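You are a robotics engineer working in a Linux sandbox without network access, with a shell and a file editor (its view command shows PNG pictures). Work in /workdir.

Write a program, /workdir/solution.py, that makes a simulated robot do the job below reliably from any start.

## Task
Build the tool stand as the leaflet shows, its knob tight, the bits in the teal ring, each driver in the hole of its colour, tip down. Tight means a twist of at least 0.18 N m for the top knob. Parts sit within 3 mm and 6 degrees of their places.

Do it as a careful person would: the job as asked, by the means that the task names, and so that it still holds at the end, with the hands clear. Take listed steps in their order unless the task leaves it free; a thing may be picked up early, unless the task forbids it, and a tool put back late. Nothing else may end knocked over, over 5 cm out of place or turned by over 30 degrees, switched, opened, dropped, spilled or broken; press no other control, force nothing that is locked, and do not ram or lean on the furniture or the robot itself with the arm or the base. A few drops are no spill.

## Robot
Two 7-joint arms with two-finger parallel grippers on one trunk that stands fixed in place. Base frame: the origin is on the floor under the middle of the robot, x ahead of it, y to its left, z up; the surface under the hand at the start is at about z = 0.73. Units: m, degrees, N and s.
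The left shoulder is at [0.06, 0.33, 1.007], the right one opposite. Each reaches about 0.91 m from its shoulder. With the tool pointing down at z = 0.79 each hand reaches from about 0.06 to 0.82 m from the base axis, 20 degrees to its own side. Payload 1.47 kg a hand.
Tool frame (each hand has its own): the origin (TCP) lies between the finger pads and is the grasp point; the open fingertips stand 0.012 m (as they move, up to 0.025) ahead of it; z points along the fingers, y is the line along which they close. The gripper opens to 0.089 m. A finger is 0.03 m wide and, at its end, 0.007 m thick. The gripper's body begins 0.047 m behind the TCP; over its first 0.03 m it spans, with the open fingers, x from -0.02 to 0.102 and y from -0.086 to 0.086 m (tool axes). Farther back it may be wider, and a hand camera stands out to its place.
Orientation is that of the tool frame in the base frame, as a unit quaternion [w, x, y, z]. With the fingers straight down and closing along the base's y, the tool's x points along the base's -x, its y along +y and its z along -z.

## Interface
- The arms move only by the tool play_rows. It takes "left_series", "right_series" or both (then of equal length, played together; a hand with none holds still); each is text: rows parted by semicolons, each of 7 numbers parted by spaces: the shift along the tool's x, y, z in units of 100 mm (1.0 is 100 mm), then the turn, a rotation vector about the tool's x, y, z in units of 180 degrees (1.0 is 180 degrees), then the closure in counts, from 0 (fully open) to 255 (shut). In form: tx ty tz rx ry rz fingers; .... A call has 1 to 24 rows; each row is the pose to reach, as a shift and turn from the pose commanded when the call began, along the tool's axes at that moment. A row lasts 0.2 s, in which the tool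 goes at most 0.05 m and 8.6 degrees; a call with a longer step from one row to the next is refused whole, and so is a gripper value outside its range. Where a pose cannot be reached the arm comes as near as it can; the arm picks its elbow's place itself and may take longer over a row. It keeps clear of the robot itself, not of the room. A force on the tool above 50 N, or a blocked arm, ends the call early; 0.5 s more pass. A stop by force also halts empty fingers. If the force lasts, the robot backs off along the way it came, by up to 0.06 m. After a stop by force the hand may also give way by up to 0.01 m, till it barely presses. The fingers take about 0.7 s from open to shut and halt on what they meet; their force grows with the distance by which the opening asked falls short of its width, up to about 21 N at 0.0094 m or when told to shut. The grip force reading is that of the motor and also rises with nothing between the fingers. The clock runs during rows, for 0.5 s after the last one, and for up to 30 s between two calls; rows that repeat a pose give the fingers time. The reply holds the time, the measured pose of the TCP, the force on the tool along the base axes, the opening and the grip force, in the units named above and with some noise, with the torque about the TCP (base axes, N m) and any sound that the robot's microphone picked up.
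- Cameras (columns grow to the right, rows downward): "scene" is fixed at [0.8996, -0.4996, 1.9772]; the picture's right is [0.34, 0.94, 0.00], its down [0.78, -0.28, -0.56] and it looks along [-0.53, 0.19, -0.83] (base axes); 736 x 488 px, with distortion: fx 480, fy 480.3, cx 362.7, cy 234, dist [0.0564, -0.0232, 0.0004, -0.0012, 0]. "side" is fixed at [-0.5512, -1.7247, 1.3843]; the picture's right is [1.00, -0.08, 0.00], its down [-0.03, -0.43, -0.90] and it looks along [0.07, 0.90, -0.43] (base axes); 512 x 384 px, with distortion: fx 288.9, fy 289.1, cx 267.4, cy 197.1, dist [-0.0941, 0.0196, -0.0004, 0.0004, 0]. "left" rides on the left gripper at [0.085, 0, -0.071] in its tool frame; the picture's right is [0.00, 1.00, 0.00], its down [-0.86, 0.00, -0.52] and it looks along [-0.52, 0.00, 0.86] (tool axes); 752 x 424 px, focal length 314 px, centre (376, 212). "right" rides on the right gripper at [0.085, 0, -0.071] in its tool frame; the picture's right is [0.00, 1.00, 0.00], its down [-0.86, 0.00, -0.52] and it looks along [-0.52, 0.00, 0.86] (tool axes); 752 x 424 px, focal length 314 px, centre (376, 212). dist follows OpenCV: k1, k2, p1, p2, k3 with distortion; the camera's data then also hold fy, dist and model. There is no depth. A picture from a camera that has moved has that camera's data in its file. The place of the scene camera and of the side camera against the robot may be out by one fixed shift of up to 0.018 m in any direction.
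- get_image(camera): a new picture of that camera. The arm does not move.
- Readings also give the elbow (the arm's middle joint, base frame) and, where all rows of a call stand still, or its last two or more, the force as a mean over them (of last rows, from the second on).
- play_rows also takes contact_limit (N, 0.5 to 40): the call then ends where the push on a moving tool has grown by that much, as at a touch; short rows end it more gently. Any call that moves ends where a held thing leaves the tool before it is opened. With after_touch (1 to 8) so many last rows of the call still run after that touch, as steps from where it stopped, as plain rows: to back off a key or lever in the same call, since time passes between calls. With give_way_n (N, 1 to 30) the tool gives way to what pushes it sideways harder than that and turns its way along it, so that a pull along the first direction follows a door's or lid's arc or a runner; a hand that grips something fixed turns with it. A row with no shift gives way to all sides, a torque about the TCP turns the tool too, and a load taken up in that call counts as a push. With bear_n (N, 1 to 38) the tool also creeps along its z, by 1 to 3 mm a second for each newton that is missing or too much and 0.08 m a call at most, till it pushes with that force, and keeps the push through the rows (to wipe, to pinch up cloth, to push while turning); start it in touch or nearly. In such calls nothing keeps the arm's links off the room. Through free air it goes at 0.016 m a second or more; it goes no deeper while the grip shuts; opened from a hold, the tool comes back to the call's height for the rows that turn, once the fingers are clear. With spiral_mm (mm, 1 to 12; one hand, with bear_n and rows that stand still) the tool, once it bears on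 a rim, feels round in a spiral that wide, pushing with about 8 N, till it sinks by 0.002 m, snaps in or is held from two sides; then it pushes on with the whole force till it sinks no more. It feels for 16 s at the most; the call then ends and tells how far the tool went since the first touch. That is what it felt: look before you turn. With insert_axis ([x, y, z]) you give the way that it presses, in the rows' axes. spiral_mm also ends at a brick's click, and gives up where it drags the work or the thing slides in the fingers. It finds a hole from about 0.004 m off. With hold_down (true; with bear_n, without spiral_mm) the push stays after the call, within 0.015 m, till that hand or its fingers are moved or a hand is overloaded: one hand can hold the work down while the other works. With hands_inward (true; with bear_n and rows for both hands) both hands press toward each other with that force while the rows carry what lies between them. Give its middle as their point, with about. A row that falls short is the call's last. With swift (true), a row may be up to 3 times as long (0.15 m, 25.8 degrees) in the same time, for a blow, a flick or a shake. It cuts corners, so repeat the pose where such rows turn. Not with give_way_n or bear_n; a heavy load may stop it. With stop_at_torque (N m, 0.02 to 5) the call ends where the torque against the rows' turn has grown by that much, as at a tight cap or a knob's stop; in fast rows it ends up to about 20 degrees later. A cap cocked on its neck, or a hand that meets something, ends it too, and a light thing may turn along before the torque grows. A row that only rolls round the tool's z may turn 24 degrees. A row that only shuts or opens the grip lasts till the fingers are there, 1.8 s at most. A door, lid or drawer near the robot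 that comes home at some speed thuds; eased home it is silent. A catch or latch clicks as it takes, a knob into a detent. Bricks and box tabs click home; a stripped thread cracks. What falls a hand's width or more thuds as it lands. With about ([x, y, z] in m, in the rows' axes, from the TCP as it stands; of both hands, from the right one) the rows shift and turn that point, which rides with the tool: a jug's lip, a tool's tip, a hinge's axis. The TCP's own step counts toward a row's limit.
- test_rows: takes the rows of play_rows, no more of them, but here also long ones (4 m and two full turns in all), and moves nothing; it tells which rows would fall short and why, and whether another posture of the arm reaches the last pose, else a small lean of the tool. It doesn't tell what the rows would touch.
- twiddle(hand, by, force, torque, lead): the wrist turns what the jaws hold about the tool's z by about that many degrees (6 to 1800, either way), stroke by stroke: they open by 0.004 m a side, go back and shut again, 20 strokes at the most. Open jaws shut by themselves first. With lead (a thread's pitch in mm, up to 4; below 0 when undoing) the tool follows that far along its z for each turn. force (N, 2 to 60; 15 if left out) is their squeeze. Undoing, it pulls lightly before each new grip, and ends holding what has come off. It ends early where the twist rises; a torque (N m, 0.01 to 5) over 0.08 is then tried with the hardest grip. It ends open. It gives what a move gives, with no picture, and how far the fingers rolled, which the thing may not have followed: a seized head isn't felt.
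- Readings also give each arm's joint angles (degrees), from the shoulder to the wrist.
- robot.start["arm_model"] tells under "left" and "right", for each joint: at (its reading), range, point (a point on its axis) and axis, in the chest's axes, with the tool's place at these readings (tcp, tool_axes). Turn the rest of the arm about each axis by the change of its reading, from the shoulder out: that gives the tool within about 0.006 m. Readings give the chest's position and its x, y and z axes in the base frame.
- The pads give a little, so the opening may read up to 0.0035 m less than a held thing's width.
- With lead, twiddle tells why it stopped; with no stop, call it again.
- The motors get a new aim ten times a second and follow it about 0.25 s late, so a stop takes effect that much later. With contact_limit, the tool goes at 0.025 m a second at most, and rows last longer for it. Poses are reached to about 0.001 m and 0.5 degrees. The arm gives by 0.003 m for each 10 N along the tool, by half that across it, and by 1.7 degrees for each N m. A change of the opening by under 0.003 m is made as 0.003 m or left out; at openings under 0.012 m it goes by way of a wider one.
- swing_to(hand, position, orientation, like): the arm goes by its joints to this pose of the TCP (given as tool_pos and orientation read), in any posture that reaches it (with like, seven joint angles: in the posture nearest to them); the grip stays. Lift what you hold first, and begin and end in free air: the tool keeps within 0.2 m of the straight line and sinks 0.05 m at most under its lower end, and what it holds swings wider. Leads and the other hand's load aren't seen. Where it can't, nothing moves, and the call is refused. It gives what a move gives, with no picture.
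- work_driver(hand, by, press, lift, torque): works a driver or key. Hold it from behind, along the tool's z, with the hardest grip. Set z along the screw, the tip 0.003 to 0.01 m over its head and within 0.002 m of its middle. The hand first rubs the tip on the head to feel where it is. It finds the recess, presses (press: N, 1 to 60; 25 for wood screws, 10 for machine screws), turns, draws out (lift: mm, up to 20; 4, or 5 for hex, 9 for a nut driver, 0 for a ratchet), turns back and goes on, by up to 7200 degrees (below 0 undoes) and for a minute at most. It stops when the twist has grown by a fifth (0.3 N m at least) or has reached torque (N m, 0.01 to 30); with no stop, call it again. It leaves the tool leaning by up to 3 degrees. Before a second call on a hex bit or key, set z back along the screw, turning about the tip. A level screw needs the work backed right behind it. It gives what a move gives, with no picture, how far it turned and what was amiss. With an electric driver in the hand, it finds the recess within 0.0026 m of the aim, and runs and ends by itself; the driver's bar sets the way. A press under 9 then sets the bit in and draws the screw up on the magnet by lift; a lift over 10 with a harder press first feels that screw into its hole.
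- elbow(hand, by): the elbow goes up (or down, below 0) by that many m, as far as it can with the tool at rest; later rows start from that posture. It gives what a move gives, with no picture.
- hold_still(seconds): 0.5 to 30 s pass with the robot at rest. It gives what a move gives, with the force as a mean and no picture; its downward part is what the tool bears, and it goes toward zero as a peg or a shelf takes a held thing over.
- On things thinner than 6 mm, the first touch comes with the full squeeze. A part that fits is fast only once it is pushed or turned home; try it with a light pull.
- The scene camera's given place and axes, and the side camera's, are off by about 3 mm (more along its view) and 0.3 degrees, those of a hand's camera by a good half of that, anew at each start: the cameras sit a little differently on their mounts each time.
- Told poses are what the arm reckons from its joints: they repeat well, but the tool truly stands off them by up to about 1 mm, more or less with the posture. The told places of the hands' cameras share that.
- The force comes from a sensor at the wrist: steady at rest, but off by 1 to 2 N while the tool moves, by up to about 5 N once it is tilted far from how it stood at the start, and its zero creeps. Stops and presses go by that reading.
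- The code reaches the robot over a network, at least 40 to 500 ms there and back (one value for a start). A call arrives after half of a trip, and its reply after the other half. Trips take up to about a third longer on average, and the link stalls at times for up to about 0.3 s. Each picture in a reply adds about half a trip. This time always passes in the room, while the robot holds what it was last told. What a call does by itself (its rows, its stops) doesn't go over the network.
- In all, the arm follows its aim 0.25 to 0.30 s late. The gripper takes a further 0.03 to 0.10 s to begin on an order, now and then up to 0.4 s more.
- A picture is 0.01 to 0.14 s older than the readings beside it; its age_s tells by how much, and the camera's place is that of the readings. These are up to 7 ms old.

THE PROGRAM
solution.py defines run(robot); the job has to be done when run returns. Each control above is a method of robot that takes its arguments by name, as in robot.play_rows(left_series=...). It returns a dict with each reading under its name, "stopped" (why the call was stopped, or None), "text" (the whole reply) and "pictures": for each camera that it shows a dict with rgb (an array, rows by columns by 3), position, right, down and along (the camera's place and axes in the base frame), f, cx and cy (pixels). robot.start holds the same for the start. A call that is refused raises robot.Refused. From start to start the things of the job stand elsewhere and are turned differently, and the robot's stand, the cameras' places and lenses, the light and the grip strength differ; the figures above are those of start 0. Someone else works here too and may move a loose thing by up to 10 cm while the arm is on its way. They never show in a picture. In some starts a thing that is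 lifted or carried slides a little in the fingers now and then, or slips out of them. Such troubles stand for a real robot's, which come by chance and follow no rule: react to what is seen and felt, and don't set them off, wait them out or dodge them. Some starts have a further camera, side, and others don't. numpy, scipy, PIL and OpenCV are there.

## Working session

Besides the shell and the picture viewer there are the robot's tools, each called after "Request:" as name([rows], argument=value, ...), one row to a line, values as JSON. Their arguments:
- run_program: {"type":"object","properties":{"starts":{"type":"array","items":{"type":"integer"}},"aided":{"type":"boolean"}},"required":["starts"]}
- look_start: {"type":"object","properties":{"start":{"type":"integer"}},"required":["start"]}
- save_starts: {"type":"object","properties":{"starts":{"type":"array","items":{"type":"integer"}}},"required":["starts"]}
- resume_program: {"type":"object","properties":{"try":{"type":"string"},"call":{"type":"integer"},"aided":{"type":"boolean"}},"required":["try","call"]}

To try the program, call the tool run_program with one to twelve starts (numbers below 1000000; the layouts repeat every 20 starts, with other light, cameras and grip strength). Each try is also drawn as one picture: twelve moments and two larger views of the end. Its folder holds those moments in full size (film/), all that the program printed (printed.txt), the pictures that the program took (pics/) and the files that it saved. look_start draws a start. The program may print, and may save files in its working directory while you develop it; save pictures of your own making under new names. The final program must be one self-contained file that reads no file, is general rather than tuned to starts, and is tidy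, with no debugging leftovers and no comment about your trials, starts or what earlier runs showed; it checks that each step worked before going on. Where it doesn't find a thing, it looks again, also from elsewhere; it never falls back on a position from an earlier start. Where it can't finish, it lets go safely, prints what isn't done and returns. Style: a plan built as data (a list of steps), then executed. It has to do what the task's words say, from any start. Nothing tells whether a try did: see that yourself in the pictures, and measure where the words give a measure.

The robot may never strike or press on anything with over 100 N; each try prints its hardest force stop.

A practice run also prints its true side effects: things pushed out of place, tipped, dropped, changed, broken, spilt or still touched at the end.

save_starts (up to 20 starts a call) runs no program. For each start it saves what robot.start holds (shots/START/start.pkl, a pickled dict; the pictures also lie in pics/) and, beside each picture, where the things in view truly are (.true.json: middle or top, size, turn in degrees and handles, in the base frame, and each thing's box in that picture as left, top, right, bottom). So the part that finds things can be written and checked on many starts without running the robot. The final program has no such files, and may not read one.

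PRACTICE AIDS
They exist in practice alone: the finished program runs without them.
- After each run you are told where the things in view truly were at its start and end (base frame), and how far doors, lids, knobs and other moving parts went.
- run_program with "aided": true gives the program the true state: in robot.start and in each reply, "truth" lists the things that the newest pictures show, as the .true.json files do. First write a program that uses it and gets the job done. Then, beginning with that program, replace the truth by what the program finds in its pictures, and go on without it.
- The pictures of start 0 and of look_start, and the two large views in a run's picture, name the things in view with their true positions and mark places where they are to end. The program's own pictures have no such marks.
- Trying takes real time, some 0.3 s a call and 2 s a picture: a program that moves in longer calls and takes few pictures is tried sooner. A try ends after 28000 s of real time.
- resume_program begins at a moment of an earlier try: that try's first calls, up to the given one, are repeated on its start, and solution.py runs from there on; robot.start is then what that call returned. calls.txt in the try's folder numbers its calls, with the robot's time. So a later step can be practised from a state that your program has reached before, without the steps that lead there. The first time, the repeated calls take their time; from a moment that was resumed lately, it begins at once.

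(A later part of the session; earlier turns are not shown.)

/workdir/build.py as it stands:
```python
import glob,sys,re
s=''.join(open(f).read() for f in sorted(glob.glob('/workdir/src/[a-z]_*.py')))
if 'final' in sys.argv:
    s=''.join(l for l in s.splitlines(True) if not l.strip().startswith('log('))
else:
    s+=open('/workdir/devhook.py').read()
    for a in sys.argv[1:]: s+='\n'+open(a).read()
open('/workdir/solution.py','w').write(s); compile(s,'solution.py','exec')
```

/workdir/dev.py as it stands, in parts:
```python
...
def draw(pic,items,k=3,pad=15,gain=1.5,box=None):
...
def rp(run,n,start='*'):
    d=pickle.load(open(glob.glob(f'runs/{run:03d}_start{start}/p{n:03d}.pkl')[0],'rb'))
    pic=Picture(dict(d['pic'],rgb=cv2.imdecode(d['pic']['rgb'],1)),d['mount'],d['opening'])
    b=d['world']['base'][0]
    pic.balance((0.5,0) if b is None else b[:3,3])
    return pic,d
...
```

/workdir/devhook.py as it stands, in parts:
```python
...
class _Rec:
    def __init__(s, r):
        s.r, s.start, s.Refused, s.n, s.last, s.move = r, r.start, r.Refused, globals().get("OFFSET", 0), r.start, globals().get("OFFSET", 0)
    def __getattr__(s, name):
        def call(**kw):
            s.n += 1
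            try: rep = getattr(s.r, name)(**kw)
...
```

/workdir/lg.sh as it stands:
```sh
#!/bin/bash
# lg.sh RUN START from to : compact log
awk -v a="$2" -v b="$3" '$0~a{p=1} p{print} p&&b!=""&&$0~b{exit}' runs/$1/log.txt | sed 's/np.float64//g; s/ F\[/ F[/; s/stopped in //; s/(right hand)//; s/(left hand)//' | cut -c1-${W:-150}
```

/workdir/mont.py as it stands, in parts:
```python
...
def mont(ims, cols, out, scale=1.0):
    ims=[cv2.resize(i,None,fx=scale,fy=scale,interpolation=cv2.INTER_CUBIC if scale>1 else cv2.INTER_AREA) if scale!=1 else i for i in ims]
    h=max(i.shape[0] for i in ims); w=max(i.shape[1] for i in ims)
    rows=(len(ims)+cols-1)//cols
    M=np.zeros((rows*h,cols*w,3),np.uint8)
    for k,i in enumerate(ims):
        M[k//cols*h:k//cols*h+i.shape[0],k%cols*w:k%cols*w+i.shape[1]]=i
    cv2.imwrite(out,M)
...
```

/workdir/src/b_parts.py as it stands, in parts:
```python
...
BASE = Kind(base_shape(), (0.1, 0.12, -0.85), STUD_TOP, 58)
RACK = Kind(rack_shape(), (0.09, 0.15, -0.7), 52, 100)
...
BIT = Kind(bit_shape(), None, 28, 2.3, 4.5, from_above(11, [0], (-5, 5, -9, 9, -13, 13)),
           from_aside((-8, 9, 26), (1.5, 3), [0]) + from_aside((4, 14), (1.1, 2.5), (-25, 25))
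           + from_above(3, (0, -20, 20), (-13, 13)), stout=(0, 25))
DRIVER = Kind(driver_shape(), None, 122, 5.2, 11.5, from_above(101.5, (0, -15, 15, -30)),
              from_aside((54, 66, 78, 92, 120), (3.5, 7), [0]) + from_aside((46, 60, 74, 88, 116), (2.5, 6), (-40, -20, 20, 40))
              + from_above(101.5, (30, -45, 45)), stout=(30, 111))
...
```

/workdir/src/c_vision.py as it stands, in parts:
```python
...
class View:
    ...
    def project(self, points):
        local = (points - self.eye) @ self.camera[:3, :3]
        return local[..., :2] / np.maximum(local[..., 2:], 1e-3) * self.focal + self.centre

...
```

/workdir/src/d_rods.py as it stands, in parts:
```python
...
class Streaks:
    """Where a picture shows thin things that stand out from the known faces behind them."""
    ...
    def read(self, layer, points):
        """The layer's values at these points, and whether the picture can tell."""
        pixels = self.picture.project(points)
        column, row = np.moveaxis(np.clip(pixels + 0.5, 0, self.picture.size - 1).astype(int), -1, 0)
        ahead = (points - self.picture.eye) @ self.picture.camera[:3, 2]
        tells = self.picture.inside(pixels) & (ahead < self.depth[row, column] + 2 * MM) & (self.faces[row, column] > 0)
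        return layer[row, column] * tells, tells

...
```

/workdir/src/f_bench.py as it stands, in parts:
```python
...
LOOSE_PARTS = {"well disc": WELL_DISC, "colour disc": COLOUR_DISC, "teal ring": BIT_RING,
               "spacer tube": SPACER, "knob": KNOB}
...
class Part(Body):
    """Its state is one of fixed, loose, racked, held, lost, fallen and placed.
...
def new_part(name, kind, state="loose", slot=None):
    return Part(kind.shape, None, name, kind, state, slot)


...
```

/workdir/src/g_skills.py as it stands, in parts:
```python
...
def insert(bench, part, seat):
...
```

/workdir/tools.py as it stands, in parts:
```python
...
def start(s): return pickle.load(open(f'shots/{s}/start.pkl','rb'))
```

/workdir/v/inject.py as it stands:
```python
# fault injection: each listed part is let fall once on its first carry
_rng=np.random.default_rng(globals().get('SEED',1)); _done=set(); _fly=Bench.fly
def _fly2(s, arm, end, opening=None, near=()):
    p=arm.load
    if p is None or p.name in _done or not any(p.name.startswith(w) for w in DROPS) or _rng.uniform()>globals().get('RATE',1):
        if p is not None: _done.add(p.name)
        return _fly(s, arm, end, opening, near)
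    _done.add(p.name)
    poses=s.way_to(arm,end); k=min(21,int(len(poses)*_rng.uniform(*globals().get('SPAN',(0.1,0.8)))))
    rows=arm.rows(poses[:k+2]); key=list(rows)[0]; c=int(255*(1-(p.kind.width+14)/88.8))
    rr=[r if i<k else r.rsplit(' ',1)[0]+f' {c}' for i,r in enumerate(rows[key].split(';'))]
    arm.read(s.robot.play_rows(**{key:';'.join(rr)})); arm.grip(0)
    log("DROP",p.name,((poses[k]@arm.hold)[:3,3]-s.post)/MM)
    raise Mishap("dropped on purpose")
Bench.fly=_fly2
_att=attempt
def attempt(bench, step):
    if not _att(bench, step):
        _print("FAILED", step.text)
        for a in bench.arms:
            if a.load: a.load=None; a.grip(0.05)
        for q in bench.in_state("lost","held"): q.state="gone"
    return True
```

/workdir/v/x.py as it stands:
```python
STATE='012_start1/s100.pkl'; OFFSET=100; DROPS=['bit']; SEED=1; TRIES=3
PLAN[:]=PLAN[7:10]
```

```bash
cd /workdir && cat src/g_skills.py
```

```text
# ---------------------------------------------------------------- choosing how to hold a part

@dataclass(frozen=True)
class Seat:
    """Where a part belongs: a place (mm) on a host, and how far above it the part begins to go in."""
    host: str
    place: tuple
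    depth: float

    def pose(self, bench):
        return bench.parts[self.host].pose @ shift(*np.array(self.place) * MM)


def grasp(kind, about, grip):
    """The tool's pose on a part, in the part's frame."""
    on_axis = tool_at((0, 0, grip.height * MM), about, grip.tilt)
    return on_axis @ shift(-grip.offset * MM, 0, grip.depth * MM - fingertip(kind.width * MM))


def hold_of(kind, about, grip):
    """The part's pose in the tool's frame; a round part is taken to be turned as suits the tool."""
    return inverse(grasp(kind, about if kind.keyed else 0, grip))


def gape(kind):
    """The opening with which the fingers come down on a part."""
    return (kind.width + (18 if kind.stout is None else 8)) * MM


def let_go_width(kind):
    return (kind.width + 8) * MM


def swept(kind, opening):
    return np.r_[hand_points(kind.width * MM), hand_points(opening)]


def ways_to_seat(bench, arm, kind, hold, seat, relief):
    """The costs and turns at which a part so held can go into its seat, the best first."""
    hand, ways = swept(kind, let_go_width(kind)), []
    for about in [0] if kind.keyed else range(0, 360, 10):
        tool = seat.pose(bench) @ turn(Z, about) @ inverse(hold)
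        cost = arm.strain(tool) + arm.strain(raised(tool, seat.depth * MM + 0.02))
        if cost < np.inf and lean_of(tool @ DOWN) < 35:
            ways.append((cost + relief.crowding(carry(tool, hand)), about))
    return sorted(way for way in ways if way[0] < np.inf)


def choose_turn(bench, arm, kind, hold, seat, start, relief):
    """The best of the ways to seat a part that the arm can follow from this start, or None."""
    points, tried = np.r_[swept(kind, let_go_width(kind)), carry(hold, kind.shape.points)], []
    for _, about in ways_to_seat(bench, arm, kind, hold, seat, relief):
        if len(tried) < 6 and all(abs(wrapped(about - other)) > 25 for other in tried):
            tried.append(about)
            tool = seat.pose(bench) @ turn(Z, about) @ inverse(hold)
            over = raised(tool, seat.depth * MM + 0.012)
            poses = [] if start is arm.pose else route(arm, arm.pose, start, arm.wound, relief, points[:0:-50])
            poses += route(arm, start, over, arm.winding(start, arm.wound) if start is arm.pose else arm.winding(start), relief, points)
            if arm.can_follow(poses + between(over, tool)):
                return about
    return None


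def ways_to_receive(kind, hold):
    """The costs, turns and grips with which a second hand can take a part so held."""
    hand, ways = swept(kind, gape(kind)), []
    for grip, about in itertools.product(kind.grips, (0, 180)):
        room = min(distance_from_hand(opening, carry(hold @ grasp(kind, about, grip) @ shift(z=-back), hand))
                   for opening in (kind.width * MM, let_go_width(kind)) for back in (0, 0.02))
        if room > 2 * MM:
            ways.append((grip.cost + 4 * MM / room, about, grip))
    return ways


def choose_pick(bench, part, seat):
    """The arm, turn and grip with which a part is best picked up on its way to its seat, or None."""
    kind, relief, hand = part.kind, bench.relief(part), swept(part.kind, gape(part.kind))
    options, onward = [], {}
    for grip in [*kind.grips, *kind.odd_grips]:
        detour = None
        for about in range(0, 360, 10):
            tool = part.pose @ grasp(kind, about, grip)
            if lean_of(tool @ DOWN) > 48 or abs(tool[2, 1]) > 0.35:
                continue
            room = relief.crowding(carry(tool, hand)) + grip.cost + 10 * abs(tool[2, 1]) + lean_of(tool @ DOWN) / 30
            for arm in bench.arms:
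                cost = room + arm.strain(tool) + arm.strain(raised(tool, 0.06)) + 0.5 * bench.resting(arm)
                if cost < np.inf:
                    hold, key = hold_of(kind, about, grip), (arm, grip, about * kind.keyed)
                    if key not in onward:
                        onward[key] = ways_to_seat(bench, arm, kind, hold, seat, relief)
                    detour = detour or (22 if kind.stout and ways_to_receive(kind, hold) else 32)
                    options += [(cost + seating, True, arm, about, grip) for seating, _ in onward[key][:1]]
                    options.append((cost + detour, False, arm, about, grip))
    tried = []
    for cost, direct, arm, about, grip in sorted(options, key=lambda option: option[0]):
        if len(tried) > 30 or any((direct, arm, grip.tilt) == other[:3] and abs(wrapped(about - other[3])) < 25 for other in tried):
            continue
        tried.append((direct, arm, grip.tilt, about))
        bench.make_way(arm)
        tool = part.pose @ grasp(kind, about, grip)
        log("option", round(cost, 1), direct, arm.side, about, grip)
        if arm.can_follow(route(arm, arm.pose, tool, arm.wound, relief, hand)) and not (
                direct and choose_turn(bench, arm, kind, hold_of(kind, about, grip), seat, tool, relief) is None):
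            return arm, about, grip
    return None


# ---------------------------------------------------------------- handling parts

MEETING_PLACE = (0.37, 0.0, 0.96)


def still_holds(arm):
    return arm.opening > 0.5 * arm.load.kind.width * MM


def close_on(arm, part, about, grip):
    """Shuts the fingers; tells whether they hold the part, and if so notes how."""
    kind = part.kind
    arm.grip(0)
    log("gripped", arm.opening, arm.force)
    if not max(0.55 * kind.width, kind.width - 4.5) < arm.opening / MM < kind.width + 2:
        arm.grip(gape(kind))
        return False
    arm.hold = hold_of(kind, about, grip)
    gripped = np.array([0, 0, grip.height * MM])
    arm.hold[:3, 3] += (carry(inverse(arm.pose) @ part.pose, gripped) - carry(arm.hold, gripped)) * (1, 0, 1)
    part.state, arm.load = "held", part
    return True


def lose(part, text):
    part.state = "lost"
    part.misses.append(part.middle)
    return Mishap(text)


def pick(bench, part, arm, about, grip):
    kind, on_part = part.kind, grasp(part.kind, about, grip)
    tips = carry(part.pose @ on_part, hand_points(gape(kind)))[:, 2].min()
    clear = min(carry(part.pose, kind.shape.points)[:, 2].max() - tips, 0.025)
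    bench.travel(arm, raised(part.pose @ on_part, clear + (0.012 if part.state == "racked" else 0.03)), gape(kind), [part])
    picture = bench.look(arm)
    if part.state == "racked":
        bench.track_rack(picture)
    elif part.state == "fallen":
        bench.track([part], [picture], (1, 1, 0.2, 0.1, 0.1, 1), 0.6)
    elif not bench.track([part], [picture], RESTING[:5] + (2 if kind.keyed else 0.01,), 0.55):
        raise lose(part, f"the {part.name} is not where it was")
    target = part.pose @ on_part
    back = unit(Z - target[:3, 1] * target[2, 1])
    grazing = bench.relief(part).shortfall(carry(target, hand_points(gape(kind))), 0) > -1.5 * MM
    poses = between(arm.pose, shift(*(clear + 5 * MM) * back) @ target, stride=4 * MM)
    poses += between(poses[-1], shift(*4 * MM * back) @ target, stride=4 * MM)
    poses += between(poses[-1], raised(target, -1.2 * MM * grazing), stride=(1 if grazing else 4) * MM)
    if arm.follow(poses, contact_limit=5) and np.linalg.norm(arm.pose[:3, 3] - target[:3, 3]) > 2.5 * MM:
        raise lose(part, f"the fingers met something on their way to the {part.name}")
    racked = part.state == "racked"
    if not close_on(arm, part, about, grip):
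        raise lose(part, f"the fingers missed the {part.name}")
    part.misses.clear()
    if lean_of(part.pose) > 30:
        draw_out(bench, arm, part)
    arm.move(raised(arm.pose, 0.056 if racked and kind is DRIVER else 0.02), stride=0.01)
    check_hold(arm, bench.look(arm))


def draw_out(bench, arm, part):
    """Draws a part that was picked up lying from under whatever is above it."""
    relief, start = bench.relief(), raised(arm.pose, 4 * MM)
    load, hand = carry(start @ arm.hold, part.shape.points), carry(start, hand_points(arm.opening))
    for distance, direction in itertools.product(np.arange(0, 0.1, 0.005), range(0, 360, 20)):
        way = np.r_[polar(distance, direction), 0]
        if relief.shortfall(load + way, 0) < 0 and all(relief.shortfall(hand + share * way, 0) < 0 for share in (0.3, 0.6, 1)):
            log("draw out", distance, direction)
            if distance:
                arm.move(start, shift(*way) @ start, stride=4 * MM, contact_limit=5)
            return


def check_hold(arm, picture):
    """Makes sure that the part is still held, and sees how far it has slid; a bit hardly shows between the pads."""
    part = arm.load
    if not still_holds(arm):
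        raise Mishap(f"the {part.name} slipped out of the fingers")
    if part.kind is not BIT:
        doubt = (2, 1, 2, 2, 2, 2) if part.kind.keyed else (2, 0.2, 2, 0.3, 3, 0.01)
        found = fit_about(picture.tool @ shift(z=0.015), [Body(part.shape, picture.tool @ arm.hold)], [picture], doubt)
        if found.support > 0.5:
            arm.hold = inverse(picture.tool) @ found.pose @ picture.tool @ arm.hold


def choose_meeting(bench, giver):
    """The pose in the air at which the other hand can best take over the part, with its turn and grip; or None."""
    kind, taker, options = giver.load.kind, bench.other(giver), []
    for cost, about, grip in ways_to_receive(kind, giver.hold):
        given, taken = inverse(giver.hold), grasp(kind, about, grip)
        down = given[:3, 2] + taken[:3, 2]
        for heading, lean in itertools.product(range(0, 360, 15), (-15, 0, 15)):
            pose = shift(*MEETING_PLACE) @ turn(Z, heading) @ turn(Y, np.degrees(np.arctan2(down[0], -down[2])) + lean)
            pose = pose @ shift(z=-grip.height * MM)
            crossed = sum(arm.sense * (pose @ tool)[1, 2] + 1 for arm, tool in ((giver, given), (taker, taken)))
            strain = giver.strain(pose @ given) + taker.strain(pose @ taken) + taker.strain(pose @ taken @ shift(z=-0.1))
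            options.append((cost + strain + 6 * crossed + abs(lean) / 15, pose, about, grip))
    bench.make_way(giver)
    for cost, pose, about, grip in sorted(options, key=lambda option: option[0])[:20]:
        target = pose @ grasp(kind, about, grip)
        log("meeting", round(cost, 1), pose[:3, 2], about, grip)
        if cost < np.inf and giver.can_follow(bench.way_to(giver, pose @ inverse(giver.hold))) and \
                taker.can_follow(bench.way_to(taker, target @ shift(z=-0.1)) + between(target @ shift(z=-0.1), target)):
            return pose, about, grip
    return None


def hand_over(bench, giver, pose, about, grip):
    """The other hand takes the part by its top, so that it can be put in upright."""
    part, taker = giver.load, bench.other(giver)
    on_part = grasp(part.kind, about, grip)
    bench.travel(giver, pose @ inverse(giver.hold))
    check_hold(giver, bench.look(giver))
    part.pose = giver.pose @ giver.hold
    bench.fly(taker, part.pose @ on_part @ shift(z=-0.1), gape(part.kind))
    pictures = []
    for side in (-0.03, 0.03):
        taker.move(part.pose @ on_part @ shift(y=side, z=-0.05))
        pictures.append(bench.look(taker))
    frame = part.pose @ shift(z=grip.height * MM)
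    found = fit_about(frame, [part], pictures, (2, 2, 2, 1, 2, 0.01), [Body(finger_shape(giver.opening), giver.pose)])
    if found.support > 0.4:
        part.pose = found.pose @ part.pose
    target = part.pose @ on_part
    taker.move(target @ shift(z=-0.03))
    met = taker.move(target, stride=3 * MM, contact_limit=6) and np.linalg.norm(taker.pose[:3, 3] - target[:3, 3]) > 3 * MM
    if met or not close_on(taker, part, about, grip):
        taker.move(taker.pose @ shift(z=-0.1))
        raise Mishap(f"the {part.name} could not be handed over")
    giver.load = None
    giver.grip(let_go_width(part.kind))
    giver.move(giver.pose @ shift(z=-0.015), stride=5 * MM)
    giver.move(giver.pose @ shift(z=-0.08))
    check_hold(taker, bench.look(taker))


def let_go(arm, state):
    part = arm.load
    part.pose, part.state, arm.load = arm.pose @ arm.hold, state, None
    arm.grip(let_go_width(part.kind))
    arm.move(raised(arm.pose, 0.045), stride=0.01)


def put_down(bench, arm):
    """Sets the held part on the open mat: standing if it can, else lying; a keyed part turned as on the post."""
    part, relief = arm.load, bench.relief()
    tilt = np.degrees(np.arctan2(-arm.hold[0, 2], -arm.hold[2, 2])) * -1
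    if part.kind is DRIVER or abs(tilt) > 40:
        tilt = np.clip(tilt - np.copysign(90, tilt), -50, 50)
    rim = max(part.kind.radius, part.kind.height / 2) * MM + 0.025
    places = grid(bench.post, *((low + rim, high - rim) for low, high in MAT), 0.02)
    worth = np.minimum(relief.room(places), rim + 0.07) - 0.1 * np.linalg.norm(places - arm.shoulder + 0.3 * X * -1, axis=1)
    points, options = arm.outline(let_go_width(part.kind)), []
    for place, heading in itertools.product(places[np.argsort(-worth)[:6]], range(0, 360, 15)):
        tool = tool_at((0, 0, 0), heading, tilt)
        middle = carry(tool @ arm.hold, (0, 0, part.kind.height / 2 * MM))
        tool[:3, 3] = place - (*middle[:2], carry(tool, points)[:, 2].min() - 0.5 * MM)
        askew = abs(wrapped(yaw_of(tool @ arm.hold) - yaw_of(bench.base.pose))) * part.kind.keyed
        options.append((arm.strain(tool) + relief.crowding(carry(tool, points)) + askew / 15, tool))
    bench.make_way(arm)
    for cost, tool in sorted(options, key=lambda option: option[0])[:12]:
        if cost < np.inf and arm.can_follow(bench.way_to(arm, tool)):
            bench.fly(arm, raised(tool, 0.015))
            arm.move(raised(tool, -3 * MM), stride=2 * MM, contact_limit=4)
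            return let_go(arm, "lost")
    raise Mishap(f"there is no room to put the {part.name} down")


def in_seat(bench, part, seat):
    pose = seat.pose(bench)
    off = part.middle - carry(pose, (0, 0, part.kind.height / 2 * MM))
    return np.linalg.norm(off) < 2.5 * MM and lean_of(part.pose) < 5


def take(bench, part, seat):
    """Gets the part into a hand that can seat it; returns that arm and the turn at which it does."""
    for _ in range(6):
        arm = next((arm for arm in bench.arms if arm.load is part), None)
        if arm is None:
            if part.pose is None or part.state == "lost":
                find_again(bench, part)
            choice = choose_pick(bench, part, seat)
            if choice is None:
                raise lose(part, f"there is no room to grip the {part.name}")
            arm = choice[0]
            if seat.host == "base":
                bench.measure_stand(arm)
            pick(bench, part, *choice)
        about = choose_turn(bench, arm, part.kind, arm.hold, seat, arm.pose, bench.relief())
        if about is not None:
            return arm, about
        meeting = choose_meeting(bench, arm)
        if meeting is None:
            put_down(bench, arm)
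        else:
            hand_over(bench, arm, *meeting)
    raise Mishap(f"no grip on the {part.name} suits its seat")


def bring(bench, part, seat):
    """Carries the part to just above its seat and looks at both; returns the arm and the tool's pose once it is in."""
    arm, about = take(bench, part, seat)
    bench.travel(arm, raised(seat.pose(bench) @ turn(Z, about) @ inverse(arm.hold), seat.depth * MM + 0.012))
    picture = bench.look(arm)
    check_hold(arm, picture)
    if part.kind not in (WELL_DISC, COLOUR_DISC, BIT_RING):
        bench.track_stand([picture])
    if part.kind.stout:
        bench.track([bench.parts[seat.host]], [picture], (0.5, 0.5, 0.3, 0.05, 0.05, 1))
    return arm, seat.pose(bench) @ turn(Z, about) @ inverse(arm.hold)


def gap_over(arm, seated):
    return (arm.pose[2, 3] - seated[2, 3]) / MM


def lower(arm, seated, depth):
    """Lowers the held part until it bears; returns how far (mm) it stays above its seat."""
    poses = between(arm.pose, raised(seated, (depth + 3) * MM), stride=3 * MM)
    poses += between(poses[-1], raised(seated, 3 * MM), stride=(1.5 if depth < 20 else 3) * MM)
    poses += between(poses[-1], raised(seated, -4 * MM), stride=1 * MM)
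    stop = arm.follow(poses, contact_limit=5)
    log("lower", bool(stop), (arm.pose[:3, 3] - seated[:3, 3]) / MM, arm.force, arm.torque)
    return gap_over(arm, seated)


def lower_on(arm, seated):
    """A bump on the way stops a part that is free to go on, so it is lowered again as long as it sinks."""
    gap, before = gap_over(arm, seated), np.inf
    while 1.5 < gap < before - 0.7 and still_holds(arm):
        arm.move(raised(arm.pose, -(gap + 4) * MM), stride=(1 if gap < 10 else 2) * MM, contact_limit=6)
        gap, before = gap_over(arm, seated), gap
        log("lower on", (arm.pose[:3, 3] - seated[:3, 3]) / MM, arm.force, arm.torque)
    return gap


def feel_in(arm, seated, width):
    """Feels round for the opening with the held part and lowers it; returns how far (mm) it stays above its seat."""
    arm.follow([arm.pose] * 2, bear_n=8, spiral_mm=width, insert_axis=(-arm.pose[2, :3]).tolist())
    log("spiral", (arm.pose[:3, 3] - seated[:3, 3]) / MM, arm.force, arm.torque)
    return lower_on(arm, seated)


def check_placed(bench, arm, part, seat):
    part.pose = seat.pose(bench)
    picture = bench.look(arm)
    bench.track_stand([picture])
    bench.track([part], [picture], (1, 1, 2, 0.1, 0.1, 2) if part.kind.keyed else (1, 1, 2, 2, 2, 0.01))
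    if not part.kind.keyed:
        part.pose = seat.pose(bench)


def insert(bench, part, seat):
    arm, seated = bring(bench, part, seat)
    lower(arm, seated, seat.depth)
    gap = lower_on(arm, seated)
    if gap > 2.5 and still_holds(arm):
        gap = feel_in(arm, seated, 2 if part.kind is DRIVER else 3.5)
    if gap > 2.5 or not still_holds(arm):
        arm.move(raised(arm.pose, max(seat.depth - gap + 8, 5) * MM), stride=5 * MM)
        raise Mishap(f"the {part.name} did not go home")
    let_go(arm, "placed")
    check_placed(bench, arm, part, seat)
```

```bash
cd /workdir && python3 - <<'E'
s=open('devhook.py').read()
s=s.replace('''globals().get("OFFSET", 0), r.start, globals().get("OFFSET", 0)
''','''globals().get("OFFSET", 0), r.start, globals().get("OFFSET", 0)
        if "left" not in r.start.get("pictures", {}):
            s.start = dict(r.start, pictures={c: r.get_image(camera=c)["pictures"][c] for c in ("left", "right")}); s.n += 2
''')
open('devhook.py','w').write(s)
E
python3 build.py v/x.py v/inject.py; ls runs; ls runs/012_start1 | head -80 | tr '\n' ' '
```

```text
002_start3
003_start3
004_start3
005_start3
006_start0
007_start0
008_start0
009_start0
010_start0
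011_start0
012_start0
012_start1
012_start2
012_start4
013_start1
014_start1
calls.txt film film.png log.txt p006.pkl p008.pkl p012.pkl p014.pkl p016.pkl p020.pkl p022.pkl p027.pkl p031.pkl p033.pkl p035.pkl p040.pkl p043.pkl p047.pkl p049.pkl p054.pkl p059.pkl p063.pkl p065.pkl p070.pkl p072.pkl p075.pkl p079.pkl p081.pkl p085.pkl p088.pkl p092.pkl p094.pkl p101.pkl p104.pkl p108.pkl p110.pkl p114.pkl p117.pkl p121.pkl p123.pkl p127.pkl p130.pkl p134.pkl p136.pkl p140.pkl p143.pkl p147.pkl p149.pkl p153.pkl p158.pkl p162.pkl p164.pkl p168.pkl p171.pkl p175.pkl p177.pkl p179.pkl p183.pkl p185.pkl p187.pkl p191.pkl p195.pkl p197.pkl p202.pkl p205.pkl p209.pkl p211.pkl p216.pkl p219.pkl p223.pkl p225.pkl p230.pkl p233.pkl p237.pkl p239.pkl p244.pkl p249.pkl p253.pkl p255.pkl p260.pkl 
```

Request:
resume_program(try="012_start1", call=100, aided=true)

```text
start 1: the program ran to its end; ended at 1178 s after 333 calls; force stops 0; side effects: none; picture: runs/015_start1/film.png
truly, at the start (base frame, m): well disc middle [0.349, 0.34, 0.744], turned -117.0 degrees; spacer tube middle [0.358, 0.012, 0.745], turned 55.0 degrees; colour disc middle [0.536, 0.297, 0.741], turned -100.0 degrees; bit ring middle [0.341, -0.132, 0.741], turned 103.0 degrees; precision driver middle [0.564, -0.077, 0.795], turned -90.0 degrees; precision driver middle [0.526, -0.113, 0.795], turned -90.0 degrees; precision driver middle [0.564, -0.149, 0.795], turned -90.0 degrees; precision driver middle [0.526, -0.041, 0.795], turned -90.0 degrees; precision driver middle [0.526, -0.149, 0.795], turned -90.0 degrees; precision driver middle [0.564, -0.113, 0.795], turned -90.0 degrees; precision driver middle [0.526, -0.077, 0.795], turned -90.0 degrees; precision driver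 middle [0.564, -0.041, 0.795], turned -90.0 degrees; spare bit middle [0.448, -0.032, 0.748], turned -90.0 degrees; spare bit middle [0.448, -0.057, 0.748], turned -90.0 degrees; spare bit middle [0.448, -0.082, 0.748], turned -90.0 degrees; spare bit middle [0.448, -0.107, 0.748], turned -90.0 degrees
truly, at the end (base frame, m): well disc middle [0.49, 0.11, 0.762], turned -92.0 degrees; colour disc middle [0.49, 0.11, 0.817], turned -91.0 degrees; bit ring middle [0.49, 0.11, 0.839], turned -89.0 degrees; precision driver middle [0.564, -0.077, 0.795], turned -90.0 degrees; precision driver middle [0.526, -0.113, 0.795], turned -90.0 degrees; precision driver middle [0.564, -0.149, 0.795], turned -90.0 degrees; precision driver middle [0.526, -0.041, 0.795], turned -90.0 degrees; precision driver middle [0.526, -0.149, 0.795], turned -90.0 degrees; precision driver middle [0.564, -0.113, 0.795], turned -90.0 degrees; precision driver middle [0.526, -0.077, 0.795], turned -90.0 degrees; precision driver middle [0.564, -0.041, 0.795], turned -90.0 degrees; spare bit middle [0.314, -0.162, 0.732], turned -9.0 degrees; spare bit middle [0.474, 0.136, 0.846], turned -33.0 degrees; spare bit middle [0.448, -0.107, 0.748], turned -90.0 degrees; spare bit middle [0.448, -0.132, 0.748], turned -90.0 degrees; spare bit middle [0.448, -0.157, 0.748], turned -90.0 degrees
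put bit 6 in the teal ring: dropped on purpose
put bit 6 in the teal ring: the bit 6 could not be handed over
put bit 6 in the teal ring: the bit 6 could not be handed over
FAILED put bit 6 in the teal ring
put bit 5 in the teal ring: dropped on purpose
put bit 5 in the teal ring: there is no room to grip the bit 5
put bit 5 in the teal ring: there is no room to grip the bit 5
FAILED put bit 5 in the teal ring
put bit 4 in the teal ring: dropped on purpose
put bit 4 in the teal ring: the fingers missed the bit 4
```

```bash
cd /workdir && W=190 ./lg.sh 015_start1 "==" "bit 5"
```

```text
== put bit 6 in the teal ring
   state s100
option 4.2 True left 70 Grip(height=(11.0), tilt=0, offset=9, depth=0, cost=1.0)
   #105 t359 play12 l [0.4503, -0.0241, 0.7988] o0.0124 F[-0.2, -0.3, 0.4] J[21, 26, 22, 114, -14, 42, -58] 
   #106 pic left 
  fit ['rack'] [ 1.   0.6 -0.3  0.  -0.  -0.1] 0.97 222
   #107 t362 play8 l [0.4518, -0.0227, 0.7691] o0.0124 F[-0.6, -0.2, 0.5] J[22, 29, 20, 115, -16, 38, -57] 
   #108 t363 play2 l [0.4517, -0.0226, 0.769] o0.004 F[-0.6, -0.3, 0.6] J[22, 29, 20, 115, -16, 38, -57] 
gripped 0.004 [-0.6 -0.3  0.6]
   #109 t364 play3 l [0.4515, -0.0231, 0.7882] o0.004 F[-0.4, -0.3, 0.1] J[22, 27, 21, 115, -15, 40, -58] 
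   #110 pic left TRUE-held(tool) [ 1.3 -0.3 -0.5] tilt 0 mine 0 dyaw -70
   #112 t367 play9 l [0.5142, 0.1422, 0.9203] o0.0189 F[-0.2, -0.7, 0.3] J[0, 7, 23, 117, -3, 56, -116] 
   #113 t368 play2 l [0.5144, 0.143, 0.9199] o0.0 F[-0.4, -0.4, 0.3] J[0, 7, 23, 117, -4, 56, -116] 
DROP bit 6 [  4.95  -5.72 153.51]
PRINT put bit 6 in the teal ring: dropped on purpose
   #114 t370 play5 l [0.5147, 0.143, 0.9597] o0.0 F[-0.1, -0.3, 0.4] J[0, 5, 23, 113, -2, 63, -117] 
   #116 t374 play6 l [0.5524, 0.154, 0.8466] o0.0887 F[-0.3, -0.6, 0.6] J[-2, 26, 22, 105, -4, 60, -139] 
   #117 pic left  TRUE [0.487, 0.08, 0.853] tilt 0
  fit ['rack'] [ 0.  -0.3 -0.   0.  -0.  -0.2] 0.86 109
  fit ['base'] [-0.1 -0.2 -0.6 -0.  -0.   0.5] 0.67 388
   #119 t382 play24 l [0.5007, 0.1293, 0.8862] o0.0887 F[0.0, -0.6, 0.5] J[16, 12, 7, 115, 5, 59, 40] 
   #120 t384 play4 l [0.4949, 0.1268, 0.8866] o0.0887 F[-0.2, -0.5, 0.6] J[16, 11, 5, 117, 9, 57, 56] 
   #121 pic left  TRUE [0.487, 0.08, 0.853] tilt 0
  fit ['rack'] [-1.2 -0.9  0.1 -0.   0.   0. ] 0.84 221
  fit ['base'] [-0.9 -0.4  0.6 -0.  -0.   0.1] 0.7 689
   #123 t390 play23 l [0.5081, 0.1404, 0.8686] o0.0887 F[-0.4, 0.1, 0.9] J[19, 15, 19, 120, -47, 61, -54] 
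   #124 pic left  TRUE [0.487, 0.08, 0.853] tilt 0
  fit ['rack'] [0. 0. 0. 0. 0. 0.] 0.0 0
  fit ['base'] [ 0.5  0.9  0.  -0.  -0.  -0.1] 0.56 422
   #126 t398 play24 l [0.5041, 0.1551, 0.8847] o0.0887 F[-0.6, 0.0, 1.5] J[9, 15, -1, 115, 36, 67, 52] 
   #127 t400 play6 l [0.504, 0.1568, 0.8853] o0.0887 F[-0.5, 0.6, 1.2] J[11, 3, -1, 134, 52, 43, 71] 
   #128 pic left 
  fit ['rack'] [ 0.9 -0.6  0.1  0.  -0.  -0. ] 0.77 33
  fit ['base'] [ 0.6 -1.3  0.   0.  -0.   0.1] 0.68 756
suspect 2.11 [487.  80. 853.] [-0.05  0.03  1.  ]
   #130 t415 play24 l [0.5127, 0.1073, 0.9025] o0.0887 F[-0.5, -0.5, 0.6] J[18, 20, 17, 102, -20, 73, -39] 
   #131 t418 play14 l [0.5184, 0.0798, 0.9107] o0.0887 F[-0.2, -0.1, 0.2] J[4, 9, 27, 120, -13, 45, -141] 
   #132 pic left  TRUE [0.487, 0.08, 0.853] tilt 0
  fit ['rack'] [ 0.8  1.2 -0.1 -0.  -0.   0.1] 0.87 257
  fit ['base'] [ 0.3  0.8 -0.3  0.  -0.   0. ] 0.65 557
   #134 t424 play11 l [0.4895, 0.0833, 0.9189] o0.0887 F[-0.6, 0.2, 0.7] J[21, 15, 25, 112, -42, 72, -54] 
   #135 pic left  TRUE [0.487, 0.08, 0.853] tilt 0
  fit ['rack'] [0. 0. 0. 0. 0. 0.] 0.0 0
  fit ['base'] [-0.6  0.5  0.5 -0.   0.  -0.1] 0.74 593
   #137 t428 play11 l [0.4712, 0.1069, 0.9103] o0.0887 F[-0.3, -0.6, 0.4] J[12, 10, 20, 113, -9, 67, -24] 
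   #138 pic left  TRUE [0.487, 0.08, 0.853] tilt 0
  fit ['rack'] [0. 0. 0. 0. 0. 0.] 0.0 0
  fit ['base'] [-0.4 -0.1 -0.  -0.  -0.   0. ] 0.72 642
closer 1.58 [492.  79. 852.] [0.53 0.07 0.84]
   rod [492.4  79.6 852.6] [ 0.39 -0.07  0.92] 0.46 157 0
   rod [492.2  78.6 853.5] [-0.57 -0.08 -0.82] 0.35 160 0
   rod [492.5  80.1 851.7] [-0.  0.  1.] 0.44 157 0.12
suspect 2.08 [479. 113. 876.] [ 0.81 -0.16  0.56]
   #140 t446 play13 l [0.5178, 0.1434, 0.9191] o0.0887 F[-0.5, -0.3, 0.5] J[-1, 12, 21, 111, 5, 63, -123] 
   #141 pic left  TRUE [0.487, 0.08, 0.853] tilt 0
  fit ['rack'] [-0.3  0.7 -0.2 -0.  -0.  -0. ] 0.84 123
  fit ['base'] [ 0.8  0.1 -0.4 -0.  -0.   0.1] 0.75 644
   #143 t450 play10 l [0.4826, 0.1124, 0.9418] o0.0887 F[-0.6, 0.6, 0.7] J[3, -13, 27, 145, -36, 19, -118] 
   #144 pic left  TRUE [0.487, 0.08, 0.853] tilt 0
  fit ['rack'] [ 0.8 -1.3  0.1 -0.  -0.  -0. ] 0.85 135
  fit ['base'] [ 0.2 -0.8  0.4 -0.  -0.   0.2] 0.71 442
   #146 t454 play10 l [0.4808, 0.1157, 0.9413] o0.0887 F[-0.4, 0.0, 0.6] J[2, 9, 42, 117, -42, 72, -57] 
   #147 pic left  TRUE [0.487, 0.08, 0.853] tilt 0
  fit ['rack'] [0. 0. 0. 0. 0. 0.] 0.0 0
  fit ['base'] [-0.6  0.9  0.3 -0.  -0.  -0.4] 0.69 427
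closer 1.64 [487.  87. 867.] [-0.12  0.91  0.4 ]
   rod [485.6  94.6 871.2] [-0.16  0.89  0.43] 0.42 160 0
   rod [486.9  85.7 867. ] [ 0.15 -0.89 -0.43] 0.44 164 0
suspect 1.96 [475. 113. 866.] [0.03 0.05 1.  ]
   #149 t472 play11 l [0.507, 0.1131, 0.9241] o0.0887 F[-0.4, -0.1, 0.1] J[-6, 2, 34, 125, -8, 44, -146] 
   #150 pic left  TRUE [0.487, 0.08, 0.853] tilt 0
  fit ['rack'] [-0.7  0.4  0.1 -0.  -0.   0.1] 0.87 282
  fit ['base'] [ 0.3 -0.9 -0.6  0.  -0.   0.2] 0.7 605
   #152 t477 play11 l [0.4768, 0.1165, 0.932] o0.0887 F[-0.3, 0.3, 0.7] J[4, 9, 40, 118, -43, 71, -56] 
   #153 pic left  TRUE [0.487, 0.08, 0.853] tilt 0
  fit ['rack'] [0. 0. 0. 0. 0. 0.] 0.0 0
  fit ['base'] [-0.5  0.7  0.3 -0.  -0.  -0.2] 0.71 453
   #155 t481 play11 l [0.4601, 0.1396, 0.9244] o0.0887 F[-0.1, -0.6, 0.4] J[-5, 5, 33, 118, -8, 67, -28] 
   #156 pic left  TRUE [0.487, 0.08, 0.853] tilt 0
  fit ['rack'] [0. 0. 0. 0. 0. 0.] 0.0 0
  fit ['base'] [-0.3 -0.2 -0.2 -0.   0.   0.1] 0.74 496
closer 1.47 [490.  90. 842.] [0.16 0.97 0.18]
   rod [491.3  91.9 839.9] [ 0.32  0.94 -0.06] 0.57 115 0
   rod [491.2  91.9 839.8] [ 0.3   0.95 -0.  ] 0.56 118 0.08
   rod [488.6  82.2 839.2] [-0.26 -0.96 -0.05] 0.43 136 0
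   rod [488.2  82.3 839.8] [-0.3  -0.95 -0.  ] 0.46 144 0.08
option 27.1 False left 0 Grip(height=-8, tilt=-90, offset=(0.0), depth=1.5, cost=2.6666666666666665)
   #158 t494 play9 l [0.4845, 0.07, 0.8967] o0.0124 F[-0.2, -0.4, 0.2] J[-8, 13, 41, 117, -11, 54, -69] 
   #159 pic left  TRUE [0.487, 0.08, 0.853] tilt 0
  fit ['bit 6'] [ 0.2  0.8  0.  -0.   0.  -0.1] 0.96 38
   #160 t498 play15 l [0.4854, 0.0718, 0.8646] o0.0124 F[-0.3, -0.4, 0.7] J[-7, 16, 40, 119, -13, 49, -67] row 15 : CONTACT
   #161 t500 play2 l [0.4854, 0.0718, 0.8646] o0.0043 F[-0.2, -0.5, 0.1] J[-7, 16, 40, 119, -13, 49, -67] 
gripped 0.0043 [-0.2 -0.5  0.1]
draw out 0.01 0
   #162 t501 play5 l [0.4952, 0.0718, 0.8685] o0.0043 F[-0.4, -0.5, 0.0] J[-7, 17, 40, 117, -14, 50, -67] 
   #163 t502 play3 l [0.4954, 0.0716, 0.8884] o0.0043 F[-0.5, -0.5, 0.2] J[-7, 15, 40, 116, -12, 53, -68] 
   #164 pic left TRUE-held(tool) [ 13.9  -0.6 -13.4] tilt 0 mine 90 dyaw -118
meeting 6.9 [-0.   -0.71  0.71] 0 Grip(height=(11.0), tilt=0, offset=5, depth=0, cost=0.308641975308642)
   #167 t509 play24 l [0.3819, 0.035, 0.958] o0.0043 F[-0.5, 0.1, 1.0] J[1, -9, 23, 134, 51, 63, 66] 
   #168 t510 play4 l [0.3703, 0.03, 0.9646] o0.0043 F[-0.7, 0.6, 1.5] J[1, -21, 26, 146, 69, 52, 73] 
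   #169 pic left TRUE-held(tool) [ 13.4  -0.1 -12.7] tilt 45 mine 45 dyaw -127
   #170 t514 play14 r [0.3702, -0.0912, 1.0445] o0.0124 F[0.4, -0.5, -0.6] J[1, -30, 12, 142, 55, 68, -100] 
   #171 t515 play2 r [0.3405, -0.0566, 1.0094] o0.0124 F[0.4, -0.3, -0.4] J[5, -33, 17, 149, 62, 61, -100] 
   #172 pic right 
   #173 t517 play2 r [0.3998, -0.0559, 1.0095] o0.0124 F[0.5, -0.7, -0.3] J[3, -20, 17, 139, 59, 59, -103] 
   #174 pic right 
  fit ['bit 6'] [-2.4  0.3 -6.4  0.  -0.4  0. ] 0.33 48
   #175 t519 play1 r [0.3694, -0.0422, 0.9947] o0.0124 F[0.4, -0.3, -0.1] J[6, -24, 19, 145, 63, 56, -103] 
   #176 t522 play10 r [0.3708, -0.0221, 0.9737] o0.0124 F[0.6, -0.6, -0.5] J[8, -20, 21, 144, 66, 51, -105] 
   #177 t523 play2 r [0.3711, -0.0224, 0.9737] o0.0 F[0.4, -0.5, -0.3] J[8, -20, 21, 144, 66, 51, -105] 
gripped 0.0 [ 0.4 -0.5 -0.3]
   #178 t524 play2 r [0.3711, -0.0224, 0.9737] o0.0127 F[0.4, -0.4, -0.3] J[8, -20, 21, 144, 66, 51, -105] 
   #179 t526 play3 r [0.3713, -0.0926, 1.0441] o0.0127 F[0.8, -0.2, -0.3] J[1, -30, 12, 142, 55, 69, -101] 
PRINT put bit 6 in the teal ring: the bit 6 could not be handed over
   #180 t527 play5 r [0.3719, -0.0926, 1.0844] o0.0127 F[0.7, -0.3, -0.8] J[1, -31, 11, 137, 53, 73, -96] 
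   #181 t532 play14 r [0.2979, -0.4197, 1.0412] o0.0127 F[0.7, -0.1, -0.4] J[-10, -46, -7, 142, -5, 84, -139] 
meeting 6.9 [-0.   -0.71  0.71] 0 Grip(height=(11.0), tilt=0, offset=5, depth=0, cost=0.308641975308642)
   #184 t533 play3 l [0.37, 0.0308, 0.9644] o0.0043 F[-0.9, 0.8, 1.7] J[1, -21, 26, 146, 68, 53, 72] 
   #185 pic left TRUE-held(tool) [ 13.3   0.3 -13.1] tilt 45 mine 45 dyaw -127
   #186 t537 play14 r [0.3699, -0.0908, 1.0441] o0.0127 F[0.3, -0.5, -0.1] J[3, -31, 11, 142, 55, 67, -99] 
   #187 t538 play2 r [0.3387, -0.0557, 1.0092] o0.0127 F[0.7, -0.3, 0.0] J[6, -33, 18, 149, 62, 60, -99] 
   #188 pic right 
   #189 t539 play2 r [0.3998, -0.0552, 1.0091] o0.0127 F[0.2, -0.6, -0.4] J[4, -20, 17, 140, 60, 58, -103] 
   #190 pic right 
  fit ['bit 6'] [-2.3 -2.  -5.8 -0.1 -0.3 -0. ] 0.33 58
   #191 t540 play1 r [0.3698, -0.0418, 0.9946] o0.0127 F[0.5, -0.2, -0.5] J[6, -24, 19, 145, 63, 55, -102] 
   #192 t543 play10 r [0.3693, -0.0205, 0.9738] o0.0127 F[0.5, -0.4, -0.2] J[8, -20, 21, 145, 66, 51, -104] 
   #193 t544 play2 r [0.3693, -0.0205, 0.9739] o0.0 F[0.4, -0.6, -0.2] J[8, -20, 21, 145, 66, 51, -104] 
gripped 0.0 [ 0.4 -0.6 -0.2]
   #194 t545 play2 r [0.3693, -0.0205, 0.974] o0.0127 F[0.4, -0.4, -0.2] J[8, -20, 21, 145, 66, 51, -104] 
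   #195 t546 play3 r [0.3686, -0.091, 1.045] o0.0127 F[0.1, -0.5, -0.4] J[3, -31, 11, 142, 55, 68, -99] 
PRINT put bit 6 in the teal ring: the bit 6 could not be handed over
   #196 t548 play5 r [0.3691, -0.0909, 1.0852] o0.0127 F[0.3, -0.6, -0.4] J[1, -32, 11, 137, 53, 73, -95] 
   #197 t550 play2 l [0.37, 0.0308, 0.9643] o0.0499 F[-0.6, 0.8, 1.4] J[1, -21, 26, 146, 68, 53, 72]  heard: thud
== put bit 5 in the teal ring
```

```bash
cd /workdir && cat mont.py && cat > v/s1.py <<'E'
import sys; sys.path.insert(0,'/workdir')
exec(open('dev.py').read())
def world(d):
    B=[]
    for n,(p,s) in d['world'].items():
        k={'base':BASE,'rack':RACK,**LOOSE_PARTS}.get(n) or (BIT if n[0]=='b' else DRIVER)
        if p is not None and s in ("fixed","loose","racked","placed"): B.append(Part(k.shape,p,n,k,s))
    return B
if __name__=='__main__':
    ims=[]
    for n in map(int,sys.argv[2:]):
        pic,d=rp(int(sys.argv[1]),n); B=world(d); part=new_part('bit',BIT); c=np.array([0.487,0.08,0.853])
        S=Streaks(pic,B,part,c); u=pic.project(c).astype(int); box=(max(u[0]-110,0),max(u[1]-90,0),u[0]+110,u[1]+90)
        ims.append(draw(pic,[],k=2,box=box))
        im=np.dstack([S.strength*255,S.strength*255,np.where(S.faces>0,S.strength*255,90)]).astype(np.uint8)[box[1]:box[3],box[0]:box[2]]
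        ims.append(cv2.resize(im,None,fx=2,fy=2)[::-1,::-1])
    cv2.imwrite('v/a.png',mont(ims,4))
E
python3 v/s1.py 15 117 121 132 135 138 141
```

```text
import sys, cv2, numpy as np
def mont(ims, cols, out, scale=1.0):
    ims=[cv2.resize(i,None,fx=scale,fy=scale,interpolation=cv2.INTER_CUBIC if scale>1 else cv2.INTER_AREA) if scale!=1 else i for i in ims]
    h=max(i.shape[0] for i in ims); w=max(i.shape[1] for i in ims)
    rows=(len(ims)+cols-1)//cols
    M=np.zeros((rows*h,cols*w,3),np.uint8)
    for k,i in enumerate(ims):
        M[k//cols*h:k//cols*h+i.shape[0],k%cols*w:k%cols*w+i.shape[1]]=i
    cv2.imwrite(out,M)
if __name__=='__main__':
    out=sys.argv[1]; cols=int(sys.argv[2]); sc=float(sys.argv[3])
    mont([cv2.imread(f) for f in sys.argv[4:]],cols,out,sc)Traceback (most recent call last):
  File "/workdir/v/s1.py", line 17, in <module>
    cv2.imwrite('v/a.png',mont(ims,4))
                          ~~~~^^^^^^^
TypeError: mont() missing 1 required positional argument: 'out'
```

```bash
cd /workdir && sed -i "s/cv2.imwrite('v\/a.png',mont(ims,4))/mont(ims,4,'v\/a.png')/" v/s1.py && python3 v/s1.py 15 117 121 132 135 138 141
```

```text
(no output)
```

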